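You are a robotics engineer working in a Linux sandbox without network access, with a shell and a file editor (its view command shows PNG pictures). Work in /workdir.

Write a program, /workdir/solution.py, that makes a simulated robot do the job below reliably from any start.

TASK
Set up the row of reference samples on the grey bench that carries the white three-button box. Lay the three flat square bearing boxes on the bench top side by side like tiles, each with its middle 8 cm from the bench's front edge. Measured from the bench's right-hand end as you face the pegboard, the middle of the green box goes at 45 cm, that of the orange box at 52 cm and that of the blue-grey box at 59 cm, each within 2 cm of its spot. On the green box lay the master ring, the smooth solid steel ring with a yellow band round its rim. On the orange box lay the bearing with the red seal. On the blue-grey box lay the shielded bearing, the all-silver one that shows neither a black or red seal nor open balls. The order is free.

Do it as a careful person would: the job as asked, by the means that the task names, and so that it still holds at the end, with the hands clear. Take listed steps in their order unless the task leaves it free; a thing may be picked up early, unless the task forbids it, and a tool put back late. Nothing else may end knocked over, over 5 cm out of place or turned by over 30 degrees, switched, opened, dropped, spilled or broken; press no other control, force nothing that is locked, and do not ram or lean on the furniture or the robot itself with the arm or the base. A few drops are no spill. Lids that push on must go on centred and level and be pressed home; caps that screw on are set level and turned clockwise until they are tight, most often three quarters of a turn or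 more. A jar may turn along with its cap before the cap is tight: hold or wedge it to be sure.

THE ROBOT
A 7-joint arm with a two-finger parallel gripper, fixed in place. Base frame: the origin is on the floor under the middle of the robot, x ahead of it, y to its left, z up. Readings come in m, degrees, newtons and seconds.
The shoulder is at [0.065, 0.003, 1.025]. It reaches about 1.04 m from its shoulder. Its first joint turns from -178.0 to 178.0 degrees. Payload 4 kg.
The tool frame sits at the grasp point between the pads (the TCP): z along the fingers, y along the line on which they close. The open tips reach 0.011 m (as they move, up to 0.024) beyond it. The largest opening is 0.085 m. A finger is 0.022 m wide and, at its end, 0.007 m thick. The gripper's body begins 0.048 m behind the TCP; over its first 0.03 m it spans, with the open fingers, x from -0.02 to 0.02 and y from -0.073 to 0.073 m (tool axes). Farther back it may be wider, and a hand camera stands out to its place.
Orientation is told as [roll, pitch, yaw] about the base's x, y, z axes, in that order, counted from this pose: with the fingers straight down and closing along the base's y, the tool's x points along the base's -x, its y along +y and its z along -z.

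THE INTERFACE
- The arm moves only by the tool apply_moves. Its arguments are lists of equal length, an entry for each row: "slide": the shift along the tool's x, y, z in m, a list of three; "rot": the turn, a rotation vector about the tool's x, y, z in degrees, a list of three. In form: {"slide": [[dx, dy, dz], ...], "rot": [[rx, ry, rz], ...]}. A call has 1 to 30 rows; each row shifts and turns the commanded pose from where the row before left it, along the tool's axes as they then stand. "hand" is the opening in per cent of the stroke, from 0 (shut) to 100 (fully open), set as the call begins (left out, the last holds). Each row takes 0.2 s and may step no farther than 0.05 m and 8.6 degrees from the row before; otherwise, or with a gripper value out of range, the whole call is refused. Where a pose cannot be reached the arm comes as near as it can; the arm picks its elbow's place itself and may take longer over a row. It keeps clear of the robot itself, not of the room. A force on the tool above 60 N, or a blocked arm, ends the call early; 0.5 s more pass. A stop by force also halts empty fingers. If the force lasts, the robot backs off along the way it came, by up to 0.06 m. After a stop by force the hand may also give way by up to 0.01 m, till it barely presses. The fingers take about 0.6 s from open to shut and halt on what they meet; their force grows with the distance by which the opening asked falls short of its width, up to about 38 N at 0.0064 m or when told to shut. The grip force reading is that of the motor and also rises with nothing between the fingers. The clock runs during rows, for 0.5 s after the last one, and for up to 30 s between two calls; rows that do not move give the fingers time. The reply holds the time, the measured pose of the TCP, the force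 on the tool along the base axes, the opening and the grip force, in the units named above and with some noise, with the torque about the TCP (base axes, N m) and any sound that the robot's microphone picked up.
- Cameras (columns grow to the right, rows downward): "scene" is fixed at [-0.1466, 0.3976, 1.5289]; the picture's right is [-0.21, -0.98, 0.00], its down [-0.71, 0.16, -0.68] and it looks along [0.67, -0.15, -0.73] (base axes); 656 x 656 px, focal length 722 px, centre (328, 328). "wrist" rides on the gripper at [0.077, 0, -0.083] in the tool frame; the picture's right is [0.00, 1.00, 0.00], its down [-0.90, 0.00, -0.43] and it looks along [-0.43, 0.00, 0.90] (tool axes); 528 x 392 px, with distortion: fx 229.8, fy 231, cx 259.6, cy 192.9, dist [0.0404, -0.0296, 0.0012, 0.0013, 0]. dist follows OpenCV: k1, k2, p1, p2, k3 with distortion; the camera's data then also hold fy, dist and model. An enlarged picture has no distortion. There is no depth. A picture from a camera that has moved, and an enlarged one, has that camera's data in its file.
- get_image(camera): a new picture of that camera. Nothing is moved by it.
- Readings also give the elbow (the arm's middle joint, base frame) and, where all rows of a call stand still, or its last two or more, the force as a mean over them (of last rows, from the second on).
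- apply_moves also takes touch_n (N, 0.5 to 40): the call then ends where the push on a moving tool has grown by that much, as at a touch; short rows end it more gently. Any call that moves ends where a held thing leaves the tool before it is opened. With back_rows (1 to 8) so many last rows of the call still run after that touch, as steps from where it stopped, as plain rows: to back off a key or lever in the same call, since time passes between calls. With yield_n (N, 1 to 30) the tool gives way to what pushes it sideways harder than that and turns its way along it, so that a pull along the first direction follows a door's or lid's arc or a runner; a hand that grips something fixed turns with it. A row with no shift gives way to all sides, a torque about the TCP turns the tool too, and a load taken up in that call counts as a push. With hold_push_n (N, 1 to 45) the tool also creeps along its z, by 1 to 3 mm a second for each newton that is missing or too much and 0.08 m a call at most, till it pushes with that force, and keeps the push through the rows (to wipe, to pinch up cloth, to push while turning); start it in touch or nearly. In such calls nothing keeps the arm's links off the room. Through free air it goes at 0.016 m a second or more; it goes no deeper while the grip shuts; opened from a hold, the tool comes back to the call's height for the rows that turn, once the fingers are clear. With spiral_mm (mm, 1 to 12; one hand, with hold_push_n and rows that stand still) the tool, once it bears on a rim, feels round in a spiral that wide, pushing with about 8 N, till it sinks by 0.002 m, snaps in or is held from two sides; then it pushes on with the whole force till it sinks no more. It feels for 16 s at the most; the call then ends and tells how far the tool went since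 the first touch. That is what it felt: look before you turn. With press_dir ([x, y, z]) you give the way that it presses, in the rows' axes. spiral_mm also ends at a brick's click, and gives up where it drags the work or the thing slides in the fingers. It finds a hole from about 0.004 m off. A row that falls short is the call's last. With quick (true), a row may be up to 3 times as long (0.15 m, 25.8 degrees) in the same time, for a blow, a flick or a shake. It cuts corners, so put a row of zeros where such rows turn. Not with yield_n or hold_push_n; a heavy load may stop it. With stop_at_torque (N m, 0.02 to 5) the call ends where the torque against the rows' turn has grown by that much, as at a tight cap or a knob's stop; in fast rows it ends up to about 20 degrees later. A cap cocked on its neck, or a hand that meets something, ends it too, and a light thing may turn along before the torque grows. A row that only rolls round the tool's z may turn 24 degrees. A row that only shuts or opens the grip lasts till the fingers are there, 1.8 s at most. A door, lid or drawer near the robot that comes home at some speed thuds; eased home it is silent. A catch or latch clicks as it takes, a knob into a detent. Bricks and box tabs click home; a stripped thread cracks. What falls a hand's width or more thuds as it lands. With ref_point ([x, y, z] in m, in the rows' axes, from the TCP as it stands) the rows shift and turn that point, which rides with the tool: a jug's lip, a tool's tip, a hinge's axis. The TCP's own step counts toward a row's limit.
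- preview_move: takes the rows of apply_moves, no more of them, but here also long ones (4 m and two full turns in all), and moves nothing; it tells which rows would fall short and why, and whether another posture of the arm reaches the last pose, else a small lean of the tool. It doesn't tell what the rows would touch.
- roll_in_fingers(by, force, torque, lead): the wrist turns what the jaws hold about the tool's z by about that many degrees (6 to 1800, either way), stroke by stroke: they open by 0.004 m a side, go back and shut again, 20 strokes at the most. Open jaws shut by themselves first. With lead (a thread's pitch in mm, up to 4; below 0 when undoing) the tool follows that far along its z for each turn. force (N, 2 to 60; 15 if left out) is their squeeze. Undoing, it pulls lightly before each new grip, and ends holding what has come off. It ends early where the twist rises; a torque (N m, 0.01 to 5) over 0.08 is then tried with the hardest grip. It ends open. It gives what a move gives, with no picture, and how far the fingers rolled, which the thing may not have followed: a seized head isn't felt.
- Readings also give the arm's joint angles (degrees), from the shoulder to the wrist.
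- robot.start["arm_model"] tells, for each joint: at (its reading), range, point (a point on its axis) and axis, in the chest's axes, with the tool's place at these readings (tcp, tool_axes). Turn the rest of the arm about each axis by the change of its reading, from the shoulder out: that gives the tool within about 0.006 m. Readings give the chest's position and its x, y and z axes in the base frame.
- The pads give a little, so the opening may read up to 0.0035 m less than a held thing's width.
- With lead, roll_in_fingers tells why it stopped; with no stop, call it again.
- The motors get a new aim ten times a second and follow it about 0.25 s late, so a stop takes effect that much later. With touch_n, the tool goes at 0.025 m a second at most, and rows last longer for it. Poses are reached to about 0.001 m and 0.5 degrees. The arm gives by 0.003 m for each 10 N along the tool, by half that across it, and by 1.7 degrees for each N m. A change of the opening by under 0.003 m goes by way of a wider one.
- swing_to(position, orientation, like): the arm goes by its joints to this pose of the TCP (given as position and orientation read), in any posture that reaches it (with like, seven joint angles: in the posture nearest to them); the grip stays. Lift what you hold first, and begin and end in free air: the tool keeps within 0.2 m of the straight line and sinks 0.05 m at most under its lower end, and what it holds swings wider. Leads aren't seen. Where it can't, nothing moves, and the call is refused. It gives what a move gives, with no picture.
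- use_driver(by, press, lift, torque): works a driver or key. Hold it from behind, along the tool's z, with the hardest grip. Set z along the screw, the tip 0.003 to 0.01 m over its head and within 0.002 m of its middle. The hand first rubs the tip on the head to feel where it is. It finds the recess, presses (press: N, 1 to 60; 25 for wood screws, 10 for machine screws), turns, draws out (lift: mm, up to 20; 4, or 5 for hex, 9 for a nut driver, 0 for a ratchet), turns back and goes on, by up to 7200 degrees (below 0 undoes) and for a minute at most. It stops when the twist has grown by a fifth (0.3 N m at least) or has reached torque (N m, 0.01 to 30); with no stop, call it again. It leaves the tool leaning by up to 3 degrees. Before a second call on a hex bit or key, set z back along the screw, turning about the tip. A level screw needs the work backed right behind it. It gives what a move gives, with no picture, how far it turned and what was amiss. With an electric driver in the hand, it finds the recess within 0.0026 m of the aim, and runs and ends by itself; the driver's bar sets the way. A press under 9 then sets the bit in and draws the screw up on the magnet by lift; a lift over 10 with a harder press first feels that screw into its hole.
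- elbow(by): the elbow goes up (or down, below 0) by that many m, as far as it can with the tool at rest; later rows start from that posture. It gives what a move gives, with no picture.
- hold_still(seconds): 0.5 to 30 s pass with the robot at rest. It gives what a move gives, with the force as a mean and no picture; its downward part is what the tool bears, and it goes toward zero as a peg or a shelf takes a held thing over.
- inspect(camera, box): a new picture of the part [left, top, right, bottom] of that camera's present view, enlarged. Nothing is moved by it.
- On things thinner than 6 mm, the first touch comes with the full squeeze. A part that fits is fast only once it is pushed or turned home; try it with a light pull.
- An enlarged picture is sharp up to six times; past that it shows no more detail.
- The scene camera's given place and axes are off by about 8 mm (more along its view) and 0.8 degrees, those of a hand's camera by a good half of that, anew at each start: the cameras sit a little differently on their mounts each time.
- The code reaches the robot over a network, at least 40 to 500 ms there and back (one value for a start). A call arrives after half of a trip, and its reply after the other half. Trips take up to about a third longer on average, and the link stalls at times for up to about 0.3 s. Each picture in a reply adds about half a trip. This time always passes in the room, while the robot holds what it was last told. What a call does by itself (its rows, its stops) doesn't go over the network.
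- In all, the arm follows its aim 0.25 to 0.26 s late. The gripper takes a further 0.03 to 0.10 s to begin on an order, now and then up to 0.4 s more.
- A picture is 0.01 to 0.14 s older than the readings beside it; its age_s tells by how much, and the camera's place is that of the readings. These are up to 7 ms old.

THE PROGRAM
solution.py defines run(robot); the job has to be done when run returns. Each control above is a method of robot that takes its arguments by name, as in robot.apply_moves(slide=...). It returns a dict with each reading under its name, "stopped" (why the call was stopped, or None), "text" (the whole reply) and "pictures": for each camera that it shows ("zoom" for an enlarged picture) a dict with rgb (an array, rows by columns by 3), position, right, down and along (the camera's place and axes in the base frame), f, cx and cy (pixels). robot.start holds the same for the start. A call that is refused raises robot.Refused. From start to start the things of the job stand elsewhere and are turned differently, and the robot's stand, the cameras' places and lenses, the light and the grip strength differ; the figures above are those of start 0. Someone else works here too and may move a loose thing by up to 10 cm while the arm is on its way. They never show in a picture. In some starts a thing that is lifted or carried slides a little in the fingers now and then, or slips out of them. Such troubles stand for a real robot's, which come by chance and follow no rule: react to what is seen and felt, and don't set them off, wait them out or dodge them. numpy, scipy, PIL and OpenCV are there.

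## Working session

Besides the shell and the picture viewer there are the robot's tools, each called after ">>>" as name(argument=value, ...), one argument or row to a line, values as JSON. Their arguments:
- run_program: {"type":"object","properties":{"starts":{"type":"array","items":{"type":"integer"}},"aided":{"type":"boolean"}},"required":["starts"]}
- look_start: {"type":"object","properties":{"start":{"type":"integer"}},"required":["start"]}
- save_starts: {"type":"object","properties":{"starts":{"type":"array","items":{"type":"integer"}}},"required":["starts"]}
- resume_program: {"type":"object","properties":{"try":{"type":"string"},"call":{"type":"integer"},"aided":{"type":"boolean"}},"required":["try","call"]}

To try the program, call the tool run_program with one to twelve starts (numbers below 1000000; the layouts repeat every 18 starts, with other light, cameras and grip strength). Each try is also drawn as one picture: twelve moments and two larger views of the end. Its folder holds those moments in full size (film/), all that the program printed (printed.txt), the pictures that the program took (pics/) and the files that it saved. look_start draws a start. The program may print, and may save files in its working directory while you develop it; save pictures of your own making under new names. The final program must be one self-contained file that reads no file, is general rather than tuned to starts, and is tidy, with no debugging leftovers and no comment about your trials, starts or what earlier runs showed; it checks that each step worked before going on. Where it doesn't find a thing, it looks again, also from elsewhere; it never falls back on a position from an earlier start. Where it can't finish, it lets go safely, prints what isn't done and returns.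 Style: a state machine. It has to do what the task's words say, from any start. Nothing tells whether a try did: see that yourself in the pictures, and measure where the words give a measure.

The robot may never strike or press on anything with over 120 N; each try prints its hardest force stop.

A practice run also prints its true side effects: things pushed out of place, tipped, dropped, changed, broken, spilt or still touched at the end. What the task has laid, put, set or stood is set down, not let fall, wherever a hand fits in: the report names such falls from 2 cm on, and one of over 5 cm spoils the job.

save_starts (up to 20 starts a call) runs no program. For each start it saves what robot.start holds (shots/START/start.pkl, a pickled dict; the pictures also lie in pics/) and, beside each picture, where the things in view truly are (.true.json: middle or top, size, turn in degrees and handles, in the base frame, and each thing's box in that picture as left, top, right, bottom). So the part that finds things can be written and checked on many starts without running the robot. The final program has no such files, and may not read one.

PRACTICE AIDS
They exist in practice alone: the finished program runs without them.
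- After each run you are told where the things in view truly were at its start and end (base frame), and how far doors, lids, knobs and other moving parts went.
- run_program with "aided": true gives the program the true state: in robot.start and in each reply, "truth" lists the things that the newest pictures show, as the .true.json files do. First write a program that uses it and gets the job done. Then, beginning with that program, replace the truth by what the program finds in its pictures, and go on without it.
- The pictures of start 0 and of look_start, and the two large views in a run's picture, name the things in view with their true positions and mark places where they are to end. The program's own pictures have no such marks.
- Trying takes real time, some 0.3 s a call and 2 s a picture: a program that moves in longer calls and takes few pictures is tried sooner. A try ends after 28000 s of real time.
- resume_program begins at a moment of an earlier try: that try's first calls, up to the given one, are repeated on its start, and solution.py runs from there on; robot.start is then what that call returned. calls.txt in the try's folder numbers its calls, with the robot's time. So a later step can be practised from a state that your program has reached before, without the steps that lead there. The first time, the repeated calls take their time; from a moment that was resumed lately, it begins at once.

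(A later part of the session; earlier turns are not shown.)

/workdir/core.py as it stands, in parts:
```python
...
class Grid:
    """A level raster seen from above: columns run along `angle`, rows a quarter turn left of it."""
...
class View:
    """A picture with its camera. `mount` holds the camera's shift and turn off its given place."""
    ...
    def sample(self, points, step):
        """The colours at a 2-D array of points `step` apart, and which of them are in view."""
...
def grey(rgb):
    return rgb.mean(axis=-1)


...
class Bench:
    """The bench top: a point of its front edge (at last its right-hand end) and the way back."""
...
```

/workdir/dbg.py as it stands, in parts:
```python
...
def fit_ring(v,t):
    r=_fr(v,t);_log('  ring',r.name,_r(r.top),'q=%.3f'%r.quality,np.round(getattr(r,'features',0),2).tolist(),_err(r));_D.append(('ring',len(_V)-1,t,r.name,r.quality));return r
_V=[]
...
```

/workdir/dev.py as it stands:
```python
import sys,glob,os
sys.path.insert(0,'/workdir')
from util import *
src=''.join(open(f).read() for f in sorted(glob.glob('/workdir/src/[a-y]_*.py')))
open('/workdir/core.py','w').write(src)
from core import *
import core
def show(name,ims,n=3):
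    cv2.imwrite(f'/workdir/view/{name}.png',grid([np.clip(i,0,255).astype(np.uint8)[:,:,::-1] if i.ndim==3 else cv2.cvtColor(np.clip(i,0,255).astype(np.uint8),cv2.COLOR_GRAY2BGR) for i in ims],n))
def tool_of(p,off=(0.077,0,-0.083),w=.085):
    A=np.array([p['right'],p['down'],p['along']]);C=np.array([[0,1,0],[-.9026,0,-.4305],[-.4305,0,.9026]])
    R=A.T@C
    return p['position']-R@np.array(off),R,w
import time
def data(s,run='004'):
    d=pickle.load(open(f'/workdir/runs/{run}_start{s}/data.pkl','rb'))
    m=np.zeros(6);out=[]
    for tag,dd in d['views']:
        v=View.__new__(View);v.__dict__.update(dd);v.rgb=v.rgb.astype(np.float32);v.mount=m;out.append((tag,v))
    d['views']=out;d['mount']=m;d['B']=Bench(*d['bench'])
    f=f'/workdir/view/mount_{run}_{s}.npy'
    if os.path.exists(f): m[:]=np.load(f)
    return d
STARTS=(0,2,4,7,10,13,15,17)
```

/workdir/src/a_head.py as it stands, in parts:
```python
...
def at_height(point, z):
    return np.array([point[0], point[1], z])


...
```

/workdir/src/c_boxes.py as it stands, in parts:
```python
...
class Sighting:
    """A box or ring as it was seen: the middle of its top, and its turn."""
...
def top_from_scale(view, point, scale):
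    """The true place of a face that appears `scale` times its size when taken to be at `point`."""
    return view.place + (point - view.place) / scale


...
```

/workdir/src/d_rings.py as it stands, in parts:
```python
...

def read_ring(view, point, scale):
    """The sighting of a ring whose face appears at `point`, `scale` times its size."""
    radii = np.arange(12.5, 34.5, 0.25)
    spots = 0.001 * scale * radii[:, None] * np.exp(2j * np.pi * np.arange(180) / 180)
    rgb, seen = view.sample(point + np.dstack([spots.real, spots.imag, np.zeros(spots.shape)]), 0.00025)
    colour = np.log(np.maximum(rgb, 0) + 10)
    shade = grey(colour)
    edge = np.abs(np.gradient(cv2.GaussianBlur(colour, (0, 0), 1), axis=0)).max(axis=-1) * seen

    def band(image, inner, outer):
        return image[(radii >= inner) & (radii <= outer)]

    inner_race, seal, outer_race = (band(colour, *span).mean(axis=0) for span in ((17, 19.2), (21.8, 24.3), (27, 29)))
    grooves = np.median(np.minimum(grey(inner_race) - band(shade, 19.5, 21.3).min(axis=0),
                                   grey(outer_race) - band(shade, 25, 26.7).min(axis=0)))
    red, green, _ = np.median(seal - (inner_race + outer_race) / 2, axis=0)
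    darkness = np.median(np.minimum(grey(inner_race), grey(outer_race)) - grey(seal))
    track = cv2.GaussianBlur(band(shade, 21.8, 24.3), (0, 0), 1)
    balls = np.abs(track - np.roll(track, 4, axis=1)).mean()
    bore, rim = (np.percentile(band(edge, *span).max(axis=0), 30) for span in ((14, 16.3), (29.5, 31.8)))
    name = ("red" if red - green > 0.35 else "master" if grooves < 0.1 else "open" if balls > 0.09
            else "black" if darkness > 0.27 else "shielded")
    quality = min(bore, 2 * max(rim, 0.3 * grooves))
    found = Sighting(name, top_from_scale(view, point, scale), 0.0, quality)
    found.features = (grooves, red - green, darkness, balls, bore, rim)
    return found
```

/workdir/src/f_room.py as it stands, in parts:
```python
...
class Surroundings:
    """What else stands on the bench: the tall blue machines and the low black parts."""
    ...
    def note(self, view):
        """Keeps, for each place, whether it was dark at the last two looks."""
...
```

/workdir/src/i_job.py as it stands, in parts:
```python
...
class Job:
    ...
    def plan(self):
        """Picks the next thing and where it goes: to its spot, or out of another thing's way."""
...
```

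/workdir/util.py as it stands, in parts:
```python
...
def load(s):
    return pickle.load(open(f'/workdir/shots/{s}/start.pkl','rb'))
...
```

View /workdir/runs/005_start0/film.png

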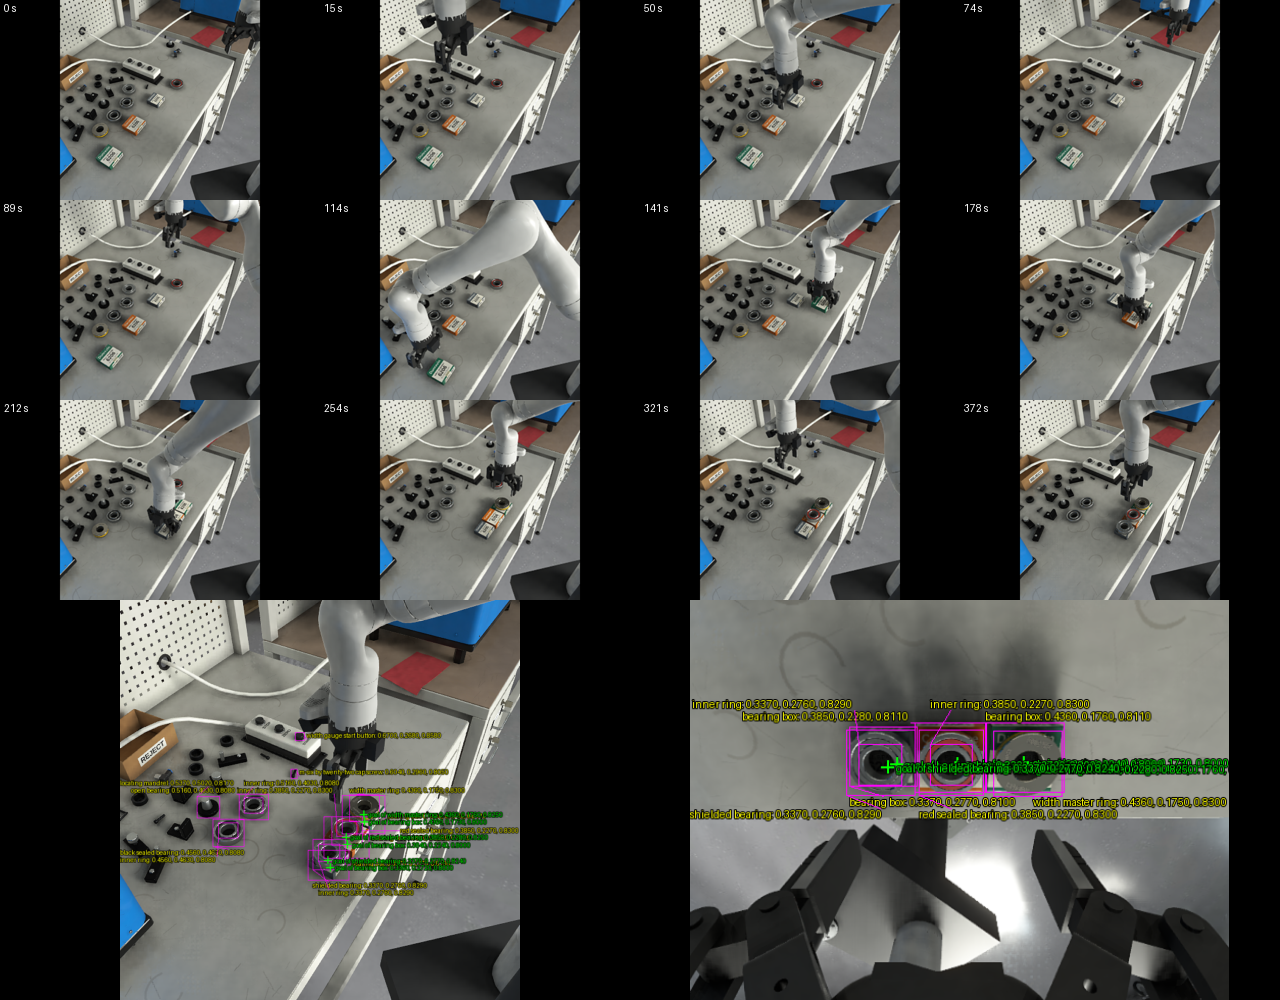

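```bash
cd /workdir && grep -v -E "^   #|view [0-9]|STATE plan" runs/005_start0/log.txt | cut -c1-150 | head -190
```

```text
STATE orient  
STATE overview  
  mount [4.7, -0.5, 11.1] [0.4, -0.1, 0.0]
  bench [235.4, 265.5, 793.1] 44.38827349612782 [4.7, -0.5, 11.1]
STATE survey  
  mount [4.0, 7.7, -3.0] [0.2, -0.2, 0.2]
STATE feel  
  bench [243.7, 256.4, 800.0] 44.64524267499369 [4.0, 4.8, 3.2]
STATE find_end  
  corner [693.9, -199.5, 800.0]
STATE search green 
  ring black [455.3, 463.4, 814.2] q=0.156 [0.6000000238418579, 0.1899999976158142, 0.5299999713897705, 0.019999999552965164, 0.1599999964237213, 0.09
  ring open [515.4, 403.7, 813.3] q=0.226 [0.4699999988079071, 0.07000000029802322, 0.6000000238418579, 0.1899999976158142, 0.23000000417232513, 0.070
  ring shielded [600.9, 382.6, 814.2] q=0.168 [0.2800000011920929, -0.009999999776482582, -0.019999999552965164, 0.009999999776482582, 0.2399999946355
  ring red [582.3, 155.1, 812.9] q=0.000 [0.8299999833106995, 0.5799999833106995, 0.4099999964237213, 0.03999999910593033, 0.0, 0.05000000074505806] e
  put orange s=631.6 d=196.6 h=22.0 a=0.6 q=0.91 err=[1.0, -0.9, -0.0] yaw=0.3 tilt=0
  put blue-grey s=472.8 d=197.9 h=21.0 a=1.1 q=0.89 err=[0.5, -0.0, 0.5] yaw=0.7 tilt=0
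  put open s=553.0 d=297.2 h=16.0 a=0.0 q=0.23 
  put shielded s=479.0 d=342.8 h=16.0 a=0.0 q=0.17 err=[0.2, 0.2, -0.0] tilt=0
  put black s=637.6 d=296.3 h=16.0 a=0.0 q=0.16 
STATE search green 
  ring black [455.5, 463.5, 814.2] q=0.228 [0.9200000166893005, 0.029999999329447746, 0.7099999785423279, 0.009999999776482582, 0.23000000417232513, 0
  ring open [516.1, 403.3, 813.4] q=0.247 [0.6499999761581421, 0.07000000029802322, 0.7900000214576721, 0.1899999976158142, 0.25, 0.05000000074505806]
  ring master [394.9, 523.5, 811.5] q=0.178 [-0.009999999776482582, -0.0, -0.05000000074505806, 0.03999999910593033, 0.25999999046325684, 0.0900000035
  put master s=724.0 d=296.0 h=16.0 a=0.0 q=0.18 err=[-0.2, 0.6, -0.0] tilt=0
STATE search green 
  ring red [581.6, 155.3, 812.9] q=0.164 [0.5600000023841858, 0.7099999785423279, 0.20999999344348907, 0.019999999552965164, 0.1599999964237213, 0.039
  put red s=330.1 d=171.4 h=16.0 a=0.0 q=0.16 err=[0.9, -0.2, -0.0] tilt=0
STATE search green 
  ring black [455.8, 463.6, 813.7] q=0.229 [0.8199999928474426, 0.019999999552965164, 0.6800000071525574, 0.019999999552965164, 0.23000000417232513, 0
  put green s=793.2 d=185.5 h=22.0 a=0.6 q=0.91 err=[-0.5, 0.2, -0.0] yaw=0.2 tilt=0
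STATE approach green green s=447.0 d=80.0 h=22.0 a=0.0 q=1.00
  grasp green facing=1 lean=0 open=85 gap=33.4
  put green s=793.3 d=185.7 h=22.0 a=0.4 q=0.91 err=[-0.4, 0.4, -0.0] yaw=0.0 tilt=0
  grasp green facing=0 lean=0 open=85 gap=33.4
STATE pick green 
  put green s=813.4 d=117.0 h=22.0 a=4.2 q=0.90 err=[0.6, 0.5, -0.0] yaw=-0.2 tilt=0
STATE approach green green s=447.0 d=80.0 h=22.0 a=0.0 q=1.00
  grasp green facing=-86 lean=0 open=85 gap=83.8
  put green s=812.9 d=115.9 h=22.0 a=4.2 q=0.90 err=[0.2, -0.6, -0.0] yaw=-0.2 tilt=0
  grasp green facing=-86 lean=0 open=85 gap=85.0
STATE pick green 
STATE carry green green s=447.0 d=80.0 h=22.0 a=0.0 q=1.00
  route n=2 lift=22
STATE set_down green 
  load [0.0, 0.0, -3.3] twist 0.0 err=[1.0, -0.7, -0.2] yaw=-0.1 tilt=1
STATE release green 
  put green s=447.7 d=80.2 h=22.5 a=-0.2 q=1.00 err=[0.4, -0.6, 0.5] yaw=0.4 tilt=0
  put green s=447.5 d=80.0 h=22.0 a=-0.0 q=0.88 err=[0.3, -0.9, -0.0] yaw=0.6 tilt=0
STATE approach orange orange s=520.0 d=80.0 h=22.0 a=0.0 q=1.00
  grasp orange facing=-89 lean=0 open=85 gap=17.5
  put orange s=632.7 d=196.0 h=22.0 a=0.3 q=0.89 err=[-0.2, -0.6, -0.0] yaw=-0.0 tilt=0
  grasp orange facing=-90 lean=0 open=85 gap=17.5
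STATE pick orange 
STATE carry orange orange s=520.0 d=80.0 h=22.0 a=0.0 q=1.00
  route n=2 lift=34
STATE set_down orange 
  load [0.0, 0.0, -3.3] twist 0.0 err=[0.9, -0.8, -0.1] yaw=0.4 tilt=0
STATE release orange 
  put orange s=520.8 d=80.2 h=22.9 a=-0.2 q=1.00 err=[0.0, -0.6, 0.9] yaw=0.4 tilt=0
  put orange s=521.0 d=79.7 h=22.0 a=-0.3 q=0.87 err=[-0.4, -0.8, -0.0] yaw=0.3 tilt=0
STATE approach blue-grey blue-grey s=590.0 d=80.0 h=21.0 a=0.0 q=1.00
  grasp blue-grey facing=-89 lean=0 open=76 gap=27.0
  ring shielded [600.5, 382.6, 814.0] q=0.164 [0.3499999940395355, -0.009999999776482582, 0.07000000029802322, 0.009999999776482582, 0.159999996423721
  put blue-grey s=472.6 d=197.0 h=21.0 a=0.4 q=0.87 err=[0.0, -0.8, 0.5] yaw=0.0 tilt=0
  grasp blue-grey facing=-90 lean=0 open=76 gap=27.0
STATE pick blue-grey 
STATE carry blue-grey blue-grey s=590.0 d=80.0 h=21.0 a=0.0 q=1.00
  route n=2 lift=34
STATE set_down blue-grey 
  load [0.0, 0.0, 0.4] twist 0.0 err=[0.4, -0.0, -0.1] yaw=-0.5 tilt=0
STATE release blue-grey 
  put blue-grey s=589.5 d=80.9 h=20.9 a=-0.0 q=1.00 err=[0.2, -0.2, 0.4] yaw=-0.4 tilt=0
  put blue-grey s=589.8 d=80.2 h=21.0 a=-0.1 q=0.84 err=[-0.4, -0.5, 0.5] yaw=-0.5 tilt=0
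STATE approach master master s=447.5 d=80.0 h=38.0 a=0.0 q=1.00
  grasp master facing=-105 lean=0 open=80 gap=15.4
  ring master [395.3, 524.3, 813.5] q=0.243 [-0.009999999776482582, 0.009999999776482582, -0.09000000357627869, 0.05000000074505806, 0.239999994635581
  put master s=723.8 d=295.8 h=16.0 a=0.0 q=0.24 err=[-0.3, 0.4, -0.0] tilt=0
  grasp master facing=-135 lean=0 open=80 gap=19.9
STATE pick master 
STATE carry master master s=447.5 d=80.0 h=38.0 a=0.0 q=1.00
  route n=2 lift=38
  route n=2 lift=34
STATE set_down master 
  ring master [436.9, 173.9, 848.2] q=0.138 [-0.009999999776482582, -0.0, -0.10000000149011612, 0.07000000029802322, 0.14000000059604645, 0.1299999952
  load [0.2, -0.5, 6.1] twist -45.0 err=[-0.1, -0.1, -1.8] tilt=0
STATE release master 
  put master s=447.1 d=80.2 h=37.0 a=0.0 q=1.00 err=[0.8, -0.0, -1.0] tilt=0
  ring master [435.8, 175.6, 835.2] q=0.197 [-0.009999999776482582, -0.0, -0.05999999865889549, 0.05000000074505806, 0.20000000298023224, 0.1899999976
  put master s=447.0 d=79.9 h=38.0 a=0.0 q=0.20 err=[0.6, -0.3, -0.0] tilt=0
STATE approach red red s=521.0 d=79.7 h=38.0 a=0.0 q=1.00
  grasp red facing=-90 lean=0 open=80 gap=33.5
  ring red [582.0, 156.6, 812.9] q=0.210 [0.3499999940395355, 0.9100000262260437, 0.14000000059604645, 0.019999999552965164, 0.20999999344348907, 0.10
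  put red s=330.7 d=170.5 h=16.0 a=0.0 q=0.21 err=[-0.1, -0.4, -0.0] tilt=0
  grasp red facing=-120 lean=0 open=80 gap=13.0
STATE pick red 
STATE carry red red s=521.0 d=79.7 h=38.0 a=0.0 q=1.00
  route n=2 lift=34
  route n=2 lift=34
STATE set_down red 
  ring red [384.5, 225.9, 846.9] q=0.099 [0.25999999046325684, 0.8799999952316284, 0.07999999821186066, 0.05999999865889549, 0.10000000149011612, 0.02
  load [-1.0, -0.1, 7.7] twist -44.5 err=[-0.5, 0.9, -2.1] tilt=0
STATE release red 
  put red s=521.8 d=80.1 h=35.7 a=0.0 q=1.00 err=[-0.7, 1.1, -2.3] tilt=0
  ring red [384.6, 228.0, 835.2] q=0.191 [0.3799999952316284, 0.8999999761581421, 0.11999999731779099, 0.019999999552965164, 0.1899999976158142, 0.159
  ring open [515.4, 403.8, 814.6] q=0.166 [0.8899999856948853, 0.029999999329447746, 0.9900000095367432, 0.18000000715255737, 0.17000000178813934, 0.0
  put red s=520.3 d=80.2 h=38.0 a=0.0 q=0.19 err=[0.3, 0.1, -0.0] tilt=0
STATE approach shielded shielded s=589.8 d=80.2 h=37.0 a=0.0 q=1.00
  grasp shielded facing=-90 lean=0 open=80 gap=11.8
  ring master [600.1, 383.0, 812.6] q=0.188 [0.09000000357627869, -0.019999999552965164, -0.05000000074505806, 0.019999999552965164, 0.209999993443489
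  put master s=478.9 d=342.4 h=16.0 a=0.0 q=0.19 err=[165.0, 206.9, -22.0] tilt=0
STATE search shielded 
  ring master [789.8, 326.2, 791.6] q=0.012 [-0.05000000074505806, -0.0, -0.3499999940395355, 0.07000000029802322, 0.11999999731779099, 0.009999999776
STATE search shielded 
STATE search shielded 
  ring master [781.5, 464.4, 762.1] q=0.042 [0.07000000029802322, 0.009999999776482582, -0.5799999833106995, 0.07000000029802322, 0.07999999821186066,
STATE search shielded 
  ring master [436.0, 174.5, 836.6] q=0.138 [-0.009999999776482582, 0.0, -0.05000000074505806, 0.03999999910593033, 0.23999999463558197, 0.07000000029
  put master s=447.2 d=80.9 h=38.0 a=0.0 q=0.14 err=[1.3, 0.6, -0.0] tilt=0
STATE search shielded 
  ring open [516.2, 403.2, 813.3] q=0.254 [0.6700000166893005, 0.07999999821186066, 0.7799999713897705, 0.1899999976158142, 0.25, 0.05000000074505806]
  ring shielded [601.9, 381.5, 812.9] q=0.156 [0.10999999940395355, -0.0, -0.07000000029802322, 0.009999999776482582, 0.1599999964237213, 0.1000000014
  put shielded s=480.8 d=342.6 h=16.0 a=0.0 q=0.16 err=[-1.2, 1.4, -0.0] tilt=0
STATE approach shielded shielded s=589.8 d=80.2 h=37.0 a=0.0 q=1.00
  grasp shielded facing=90 lean=0 open=80 gap=26.6
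  ring shielded [601.3, 382.2, 813.2] q=0.170 [0.20999999344348907, -0.0, -0.03999999910593033, 0.009999999776482582, 0.23000000417232513, 0.079999998
  put shielded s=480.2 d=342.9 h=16.0 a=0.0 q=0.17 err=[-0.5, 1.1, -0.0] tilt=0
  grasp shielded facing=90 lean=0 open=80 gap=26.6
STATE pick shielded 
STATE carry shielded shielded s=589.8 d=80.2 h=37.0 a=0.0 q=1.00
  route n=2 lift=33
  route n=2 lift=49
STATE set_down shielded 
  ring master [336.4, 276.9, 861.8] q=0.078 [0.05999999865889549, -0.009999999776482582, -0.09000000357627869, 0.03999999910593033, 0.0900000035762786
  load [-0.1, 0.6, 8.6] twist -44.5 err=[0.4, 0.9, -2.2] tilt=0
STATE release shielded 
  put shielded s=589.7 d=80.4 h=34.1 a=0.0 q=1.00 err=[-0.2, 0.6, -2.9] tilt=0
  ring open [517.0, 404.4, 813.6] q=0.141 [0.8399999737739563, 0.019999999552965164, 1.0399999618530273, 0.15000000596046448, 0.14000000059604645, 0.0
  ring shielded [337.4, 276.4, 834.6] q=0.229 [0.38999998569488525, -0.0, 0.07999999821186066, 0.009999999776482582, 0.23000000417232513, 0.0900000035
  put shielded s=590.1 d=80.8 h=37.0 a=0.0 q=0.23 err=[-0.3, 1.2, -0.0] tilt=0
STATE check_row  
  ring red [385.2, 227.5, 836.5] q=0.184 [0.7200000286102295, 0.7400000095367432, 0.27000001072883606, 0.009999999776482582, 0.18000000715255737, 0.10
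  ring master [436.2, 175.7, 837.2] q=0.170 [0.009999999776482582, -0.0, -0.0, 0.019999999552965164, 0.1899999976158142, 0.07999999821186066] err=[0.2
  ring shielded [336.7, 276.2, 835.2] q=0.147 [0.23999999463558197, 0.0, -0.07999999821186066, 0.009999999776482582, 0.1599999964237213, 0.07000000029
  put red s=520.7 d=80.8 h=38.0 a=0.0 q=0.18 err=[0.5, 0.8, -0.0] tilt=0
  put master s=448.3 d=80.5 h=38.0 a=0.0 q=0.17 err=[0.2, 1.1, -0.0] tilt=0
  put shielded s=588.8 d=80.7 h=37.0 a=0.0 q=0.15 err=[0.6, 0.2, -0.0] tilt=0
```

```bash
cd /workdir && sed -i "s/np.round(getattr(r,'features',0),2).tolist()/' '.join('%.2f'%x for x in getattr(r,'features',()))/" dbg.py && cat >> dev.py <<'EOF'
def rdata(run):
    d=pickle.load(open(f'/workdir/runs/{run}/data.pkl','rb'));out=[]
    for dd in d['views']:
        v=View.__new__(View);v.__dict__.update(dd);v.rgb=v.rgb.astype(np.float32);v.mount=d['mount'];out.append(v)
    d['views']=out;return d
EOF
cat > t12.py <<'EOF'
from dev import *
ims=[]
for run in sys.argv[1:]:
    d=rdata(run)
    for _,i,t,n,q in d['fits']:
        v=d['views'][i];r=fit_ring(v,t)
        im=np.ascontiguousarray(np.clip(v.plan(Grid(r.top,.042,.0006))[0],0,255).astype(np.uint8))
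        cv2.putText(im,'%d %s %.2f g%.2f'%(i,r.name[:3],r.quality,r.features[0]),(1,11),0,.38,(255,255,0),1);ims.append(im)
show('fits',ims,9)
EOF
python t12.py 005_start0 005_start12; grep -A12 -m1 "STATE pick green" runs/005_start0/log.txt | cut -c1-220;  grep -A14 "STATE set_down orange" runs/005_start0/log.txt | cut -c1-220; grep -A12 "STATE feel" runs/005_start0/log.txt | cut -c1-220
```

```text
STATE pick green 
   #49 apply_moves t=101.6 rows=1 touch=None hand=None pos=[268.3, 494.0, 896.1] F=[-0.3, -0.1, 0.1] w=85.0 j7=-24 
   #50 apply_moves t=102.5 rows=1 touch=None hand=100 pos=[268.5, 495.3, 893.5] F=[-0.1, 0.4, -0.3] w=85.0 j7=-24 
   #51 apply_moves t=103.8 rows=3 touch=None hand=100 pos=[268.5, 495.0, 893.4] F=[-0.1, -0.5, 0.8] w=85.0 j7=-24 
   #52 apply_moves t=107.4 rows=8 touch=4 hand=None pos=[269.1, 495.1, 817.7] F=[0.0, 0.0, 0.7] w=85.0 j7=-25 
   #53 apply_moves t=108.3 rows=1 touch=None hand=None pos=[268.9, 495.4, 819.5] F=[0.9, 1.5, 0.0] w=85.0 j7=-25 
   #54 apply_moves t=109.2 rows=1 touch=None hand=None pos=[267.7, 494.6, 819.2] F=[0.1, 0.0, -0.1] w=85.0 j7=-25 
   #55 apply_moves t=111.1 rows=3 touch=None hand=0.0 pos=[268.5, 496.4, 823.8] F=[-0.3, 0.6, 7.3] w=0.0 j7=-25 
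   #56 apply_moves t=113.4 rows=3 touch=None hand=100 pos=[268.5, 496.5, 823.9] F=[-0.2, 0.6, 0.2] w=85.0 j7=-25 
   #57 apply_moves t=115.9 rows=9 touch=None hand=None pos=[268.2, 494.8, 889.7] F=[0.7, -0.4, 0.3] w=85.0 j7=-24 
  view 26
  put green s=813.4 d=117.0 h=22.0 a=4.2 q=0.90 err=[0.6, 0.5, -0.0] yaw=-0.2 tilt=0
STATE plan  
STATE set_down orange 
  view 31
  load [0.0, 0.0, -3.3] twist 0.0 err=[0.9, -0.8, -0.1] yaw=0.4 tilt=0
   #90 apply_moves t=173.8 rows=1 touch=None hand=None pos=[385.7, 226.2, 852.7] F=[-0.6, -0.2, -2.0] w=68.1 j7=-70 
   #91 apply_moves t=178.2 rows=20 touch=3 hand=None pos=[385.0, 227.4, 819.6] F=[-0.4, -0.2, -2.3] w=68.1 j7=-68 STOP stopped in row 19: the force on the tool changed by as much as was asked; the commanded pose now lies
STATE release orange 
   #92 apply_moves t=179.7 rows=3 touch=None hand=99 pos=[384.9, 226.8, 819.6] F=[0.1, -0.5, 0.8] w=84.4 j7=-68 
  put orange s=520.8 d=80.2 h=22.9 a=-0.2 q=1.00 err=[0.0, -0.6, 0.9] yaw=0.4 tilt=0
   #93 apply_moves t=182.2 rows=9 touch=None hand=None pos=[385.9, 226.7, 894.1] F=[-0.2, -0.3, 0.3] w=84.4 j7=-72 
  view 32
  put orange s=521.0 d=79.7 h=22.0 a=-0.3 q=0.87 err=[-0.4, -0.8, -0.0] yaw=0.3 tilt=0
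STATE plan  
STATE approach blue-grey blue-grey s=590.0 d=80.0 h=21.0 a=0.0 q=1.00
  grasp blue-grey facing=-89 lean=0 open=76 gap=27.0
   #95 apply_moves t=186.1 rows=8 touch=None hand=89 pos=[502.1, 276.8, 895.3] F=[-0.3, 0.1, 0.8] w=76.4 j7=-68 
STATE feel  
   #18 apply_moves t=50.4 rows=17 touch=None hand=100 pos=[392.8, 320.6, 943.9] F=[1.0, -0.2, -0.5] w=85.0 j7=-2 
  view 8
   #20 apply_moves t=52.8 rows=7 touch=None hand=0.0 pos=[282.5, 304.0, 943.1] F=[0.0, -0.5, -0.1] w=0.1 j7=-13 
   #21 apply_moves t=55.1 rows=8 touch=None hand=None pos=[281.8, 302.8, 866.5] F=[0.8, 0.2, 0.2] w=0.1 j7=-14 
   #22 apply_moves t=60.4 rows=30 touch=3 hand=None pos=[282.2, 302.2, 823.9] F=[-0.7, -0.7, 0.2] w=0.1 j7=-16 STOP stopped in row 23: the force on the tool changed by as much as was asked; the commanded pose now lies on
   #23 apply_moves t=62.7 rows=8 touch=None hand=None pos=[282.5, 304.3, 899.9] F=[0.0, 0.4, 0.3] w=0.1 j7=-14 
  bench [243.7, 256.4, 800.0] 44.64524267499369 [4.0, 4.8, 3.2]
STATE find_end  
   #24 apply_moves t=68.2 rows=14 touch=None hand=100 pos=[531.8, 105.4, 968.8] F=[0.1, 0.8, 0.1] w=85.0 j7=31 
  view 9
   #26 apply_moves t=70.8 rows=7 touch=None hand=100 pos=[587.7, 50.8, 969.6] F=[-1.0, 0.1, 0.2] w=85.0 j7=38 
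  view 10
```

View /workdir/view/fits.png

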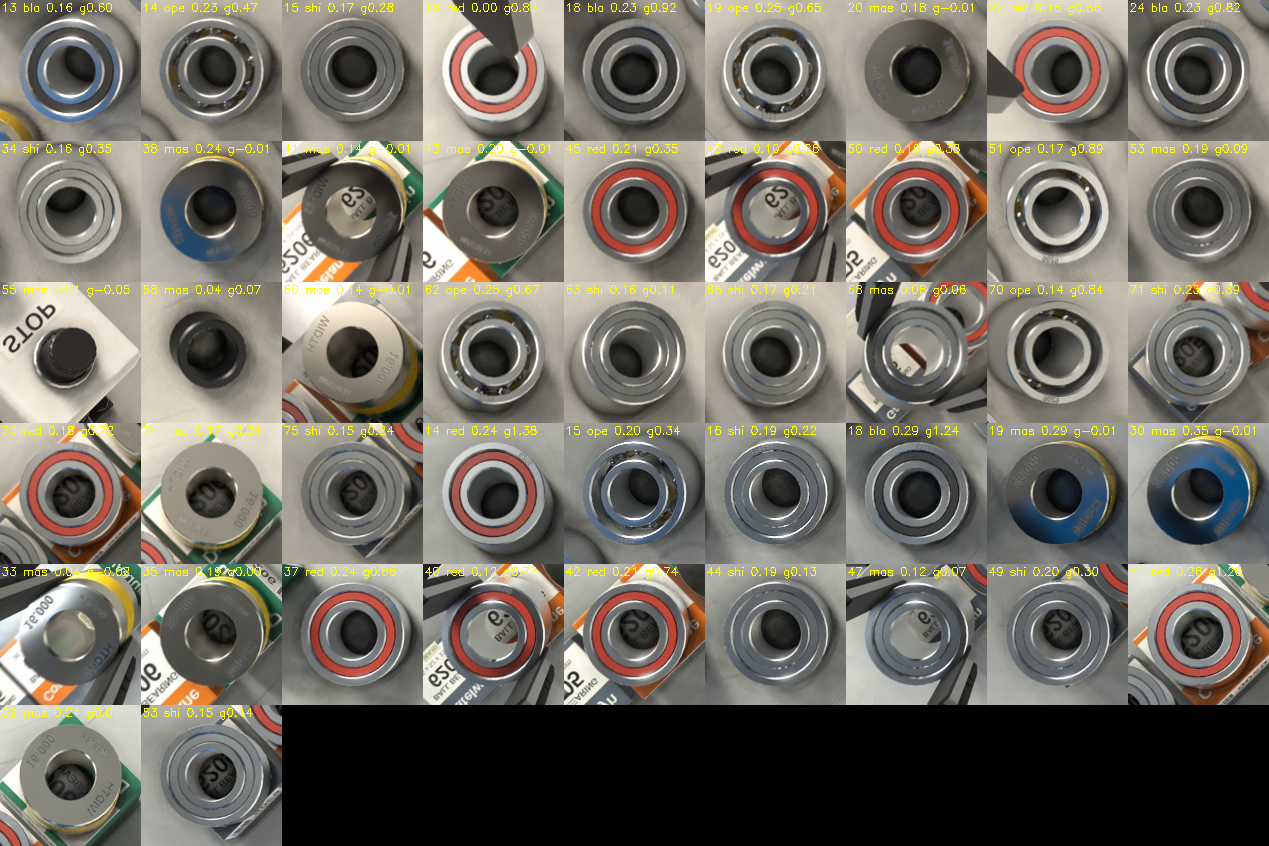

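```bash
cd /workdir && python - <<'EOF'
s=open('src/d_rings.py').read()
i=s.index('def read_ring')
s=s[:i]+'''def read_ring(view, point, scale):
    """The sighting of a ring whose face appears at `point`, `scale` times its size."""
    radii = np.arange(12.5, 34.5, 0.25)
    spots = 0.001 * scale * radii[:, None] * np.exp(2j * np.pi * np.arange(180) / 180)
    rgb, seen = view.sample(point + np.dstack([spots.real, spots.imag, np.zeros(spots.shape)]), 0.00025)
    colour = np.log(np.maximum(rgb, 0) + 10)
    edge = np.abs(np.gradient(cv2.GaussianBlur(colour, (0, 0), 1), axis=0)).max(axis=-1) * seen

    def band(image, inner, outer):
        return image[(radii >= inner) & (radii <= outer)]

    def sharpness(inner, outer):
        return np.percentile(band(edge, inner, outer).max(axis=0), 30)

    bore, rim, flat = sharpness(14, 16.3), sharpness(29.5, 31.8), sharpness(22, 24)
    grooves = (sharpness(19.3, 21.3) + sharpness(24.7, 26.7)) / 2 - flat
    inner_race, seal, outer_race = (band(colour, *span).mean(axis=0) for span in ((17, 19.2), (21.8, 24.3), (27, 29)))
    red, green, _ = np.median(seal - (inner_race + outer_race) / 2, axis=0)
    darkness = np.median(np.minimum(grey(inner_race), grey(outer_race)) - grey(seal))
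    track = cv2.GaussianBlur(grey(band(colour, 21.8, 24.3)), (0, 0), 1)
    balls = np.median(np.abs(track - np.roll(track, 4, axis=1)))
    name = ("red" if red - green > 0.35 else "open" if balls > 0.07 and darkness > 0.15
            else "master" if grooves < 0.018 else "black" if darkness > 0.27 else "shielded")
    found = Sighting(name, top_from_scale(view, point, scale), 0.0, min(bore, 2 * max(rim, grooves)))
    found.features = (grooves, red - green, darkness, balls, bore, rim)
    return found


'''
open('src/d_rings.py','w').write(s)
EOF
cat > t13.py <<'EOF'
from dev import *
import re
np.set_printoptions(precision=3,suppress=True,linewidth=150)
rows={}
for s in STARTS:
    d=data(s)
    R={k.split()[0].replace('width','master'):v for k,v in d['rings'].items()}
    for t,v in d['views']:
        if t.startswith('zoom'):
            n=t.split()[1].replace('width','master')
            r=fit_ring(v,at_height(R[n],.816));rows.setdefault((n,r.name),[]).append(r.features+(r.quality,))
for run in sys.argv[1:]:
    d=rdata(run)
    for _,i,t,n,q in d['fits']:
        r=fit_ring(d['views'][i],t)
        if r.quality>.05: rows.setdefault(('run',r.name),[]).append(r.features+(r.quality,))
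print('grooves red dark balls bore rim q')
for n,r in sorted(rows.items()):
    r=np.array(r);print(n,len(r));print('  ',r.min(0));print('  ',r.max(0))
EOF
python t13.py 005_start0 005_start12
cat > t14.py <<'EOF'
from dev import *
d=rdata('005_start0');B=Bench(*d['bench'])
V=[(i,v) for i,v in enumerate(d['views']) if v.distortion is not None]
S=Surroundings(B,d['centre'],[v for i,v in V[:7]]);ims=[]
for i,v in V[7:]:
    if i in (7,8,9,10,11,28,31,36,39,40) : continue
    S.note(v)
    if i in(37,44):
        im,sn=v.plan(S.grid);im=im*(.5+.5*sn[...,None]);im[S.dark[1]]=(0,255,255);im[S.dark[0]]=(255,255,0);im[S.dark.all(0)]=(255,0,0)
        ims.append(cv2.resize(np.rot90(im[::-1],1)[120:400,180:531],None,fx=1.8,fy=1.8))
show('maps',ims,2)
EOF
python t14.py
```

```text
grooves red dark balls bore rim q
('black', 'black') 8
   [0.201 0.031 0.419 0.014 0.188 0.057 0.188]
   [0.436 0.115 0.598 0.021 0.378 0.149 0.378]
('master', 'master') 8
   [-0.001  0.01  -0.184  0.033  0.241  0.15   0.241]
   [ 0.001  0.118 -0.059  0.058  0.392  0.32   0.392]
('open', 'open') 16
   [0.089 0.027 0.365 0.1   0.182 0.043 0.179]
   [0.19  0.095 0.889 0.249 0.349 0.146 0.339]
('red', 'red') 8
   [0.215 0.714 0.3   0.005 0.153 0.034 0.153]
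   [0.51  0.83  0.717 0.008 0.317 0.127 0.317]
('run', 'black') 4
   [0.178 0.018 0.528 0.011 0.156 0.075 0.156]
   [0.311 0.185 0.713 0.019 0.285 0.128 0.285]
('run', 'master') 10
   [-0.005 -0.003 -0.1    0.008  0.138  0.069  0.138]
   [ 0.002  0.072 -0.001  0.055  0.355  0.242  0.355]
('run', 'open') 6
   [0.096 0.018 0.392 0.085 0.141 0.046 0.141]
   [0.156 0.123 1.039 0.15  0.254 0.073 0.254]
('run', 'red') 10
   [0.17  0.621 0.079 0.005 0.099 0.031 0.099]
   [0.388 0.911 0.481 0.046 0.258 0.232 0.258]
('run', 'shielded') 14
   [ 0.048 -0.026 -0.58   0.006  0.08   0.009  0.08 ]
   [0.156 0.007 0.079 0.043 0.237 0.115 0.229]
('shielded', 'shielded') 16
   [ 0.099 -0.016 -0.199  0.009  0.185  0.051  0.185]
   [0.266 0.001 0.115 0.022 0.324 0.136 0.324]
```

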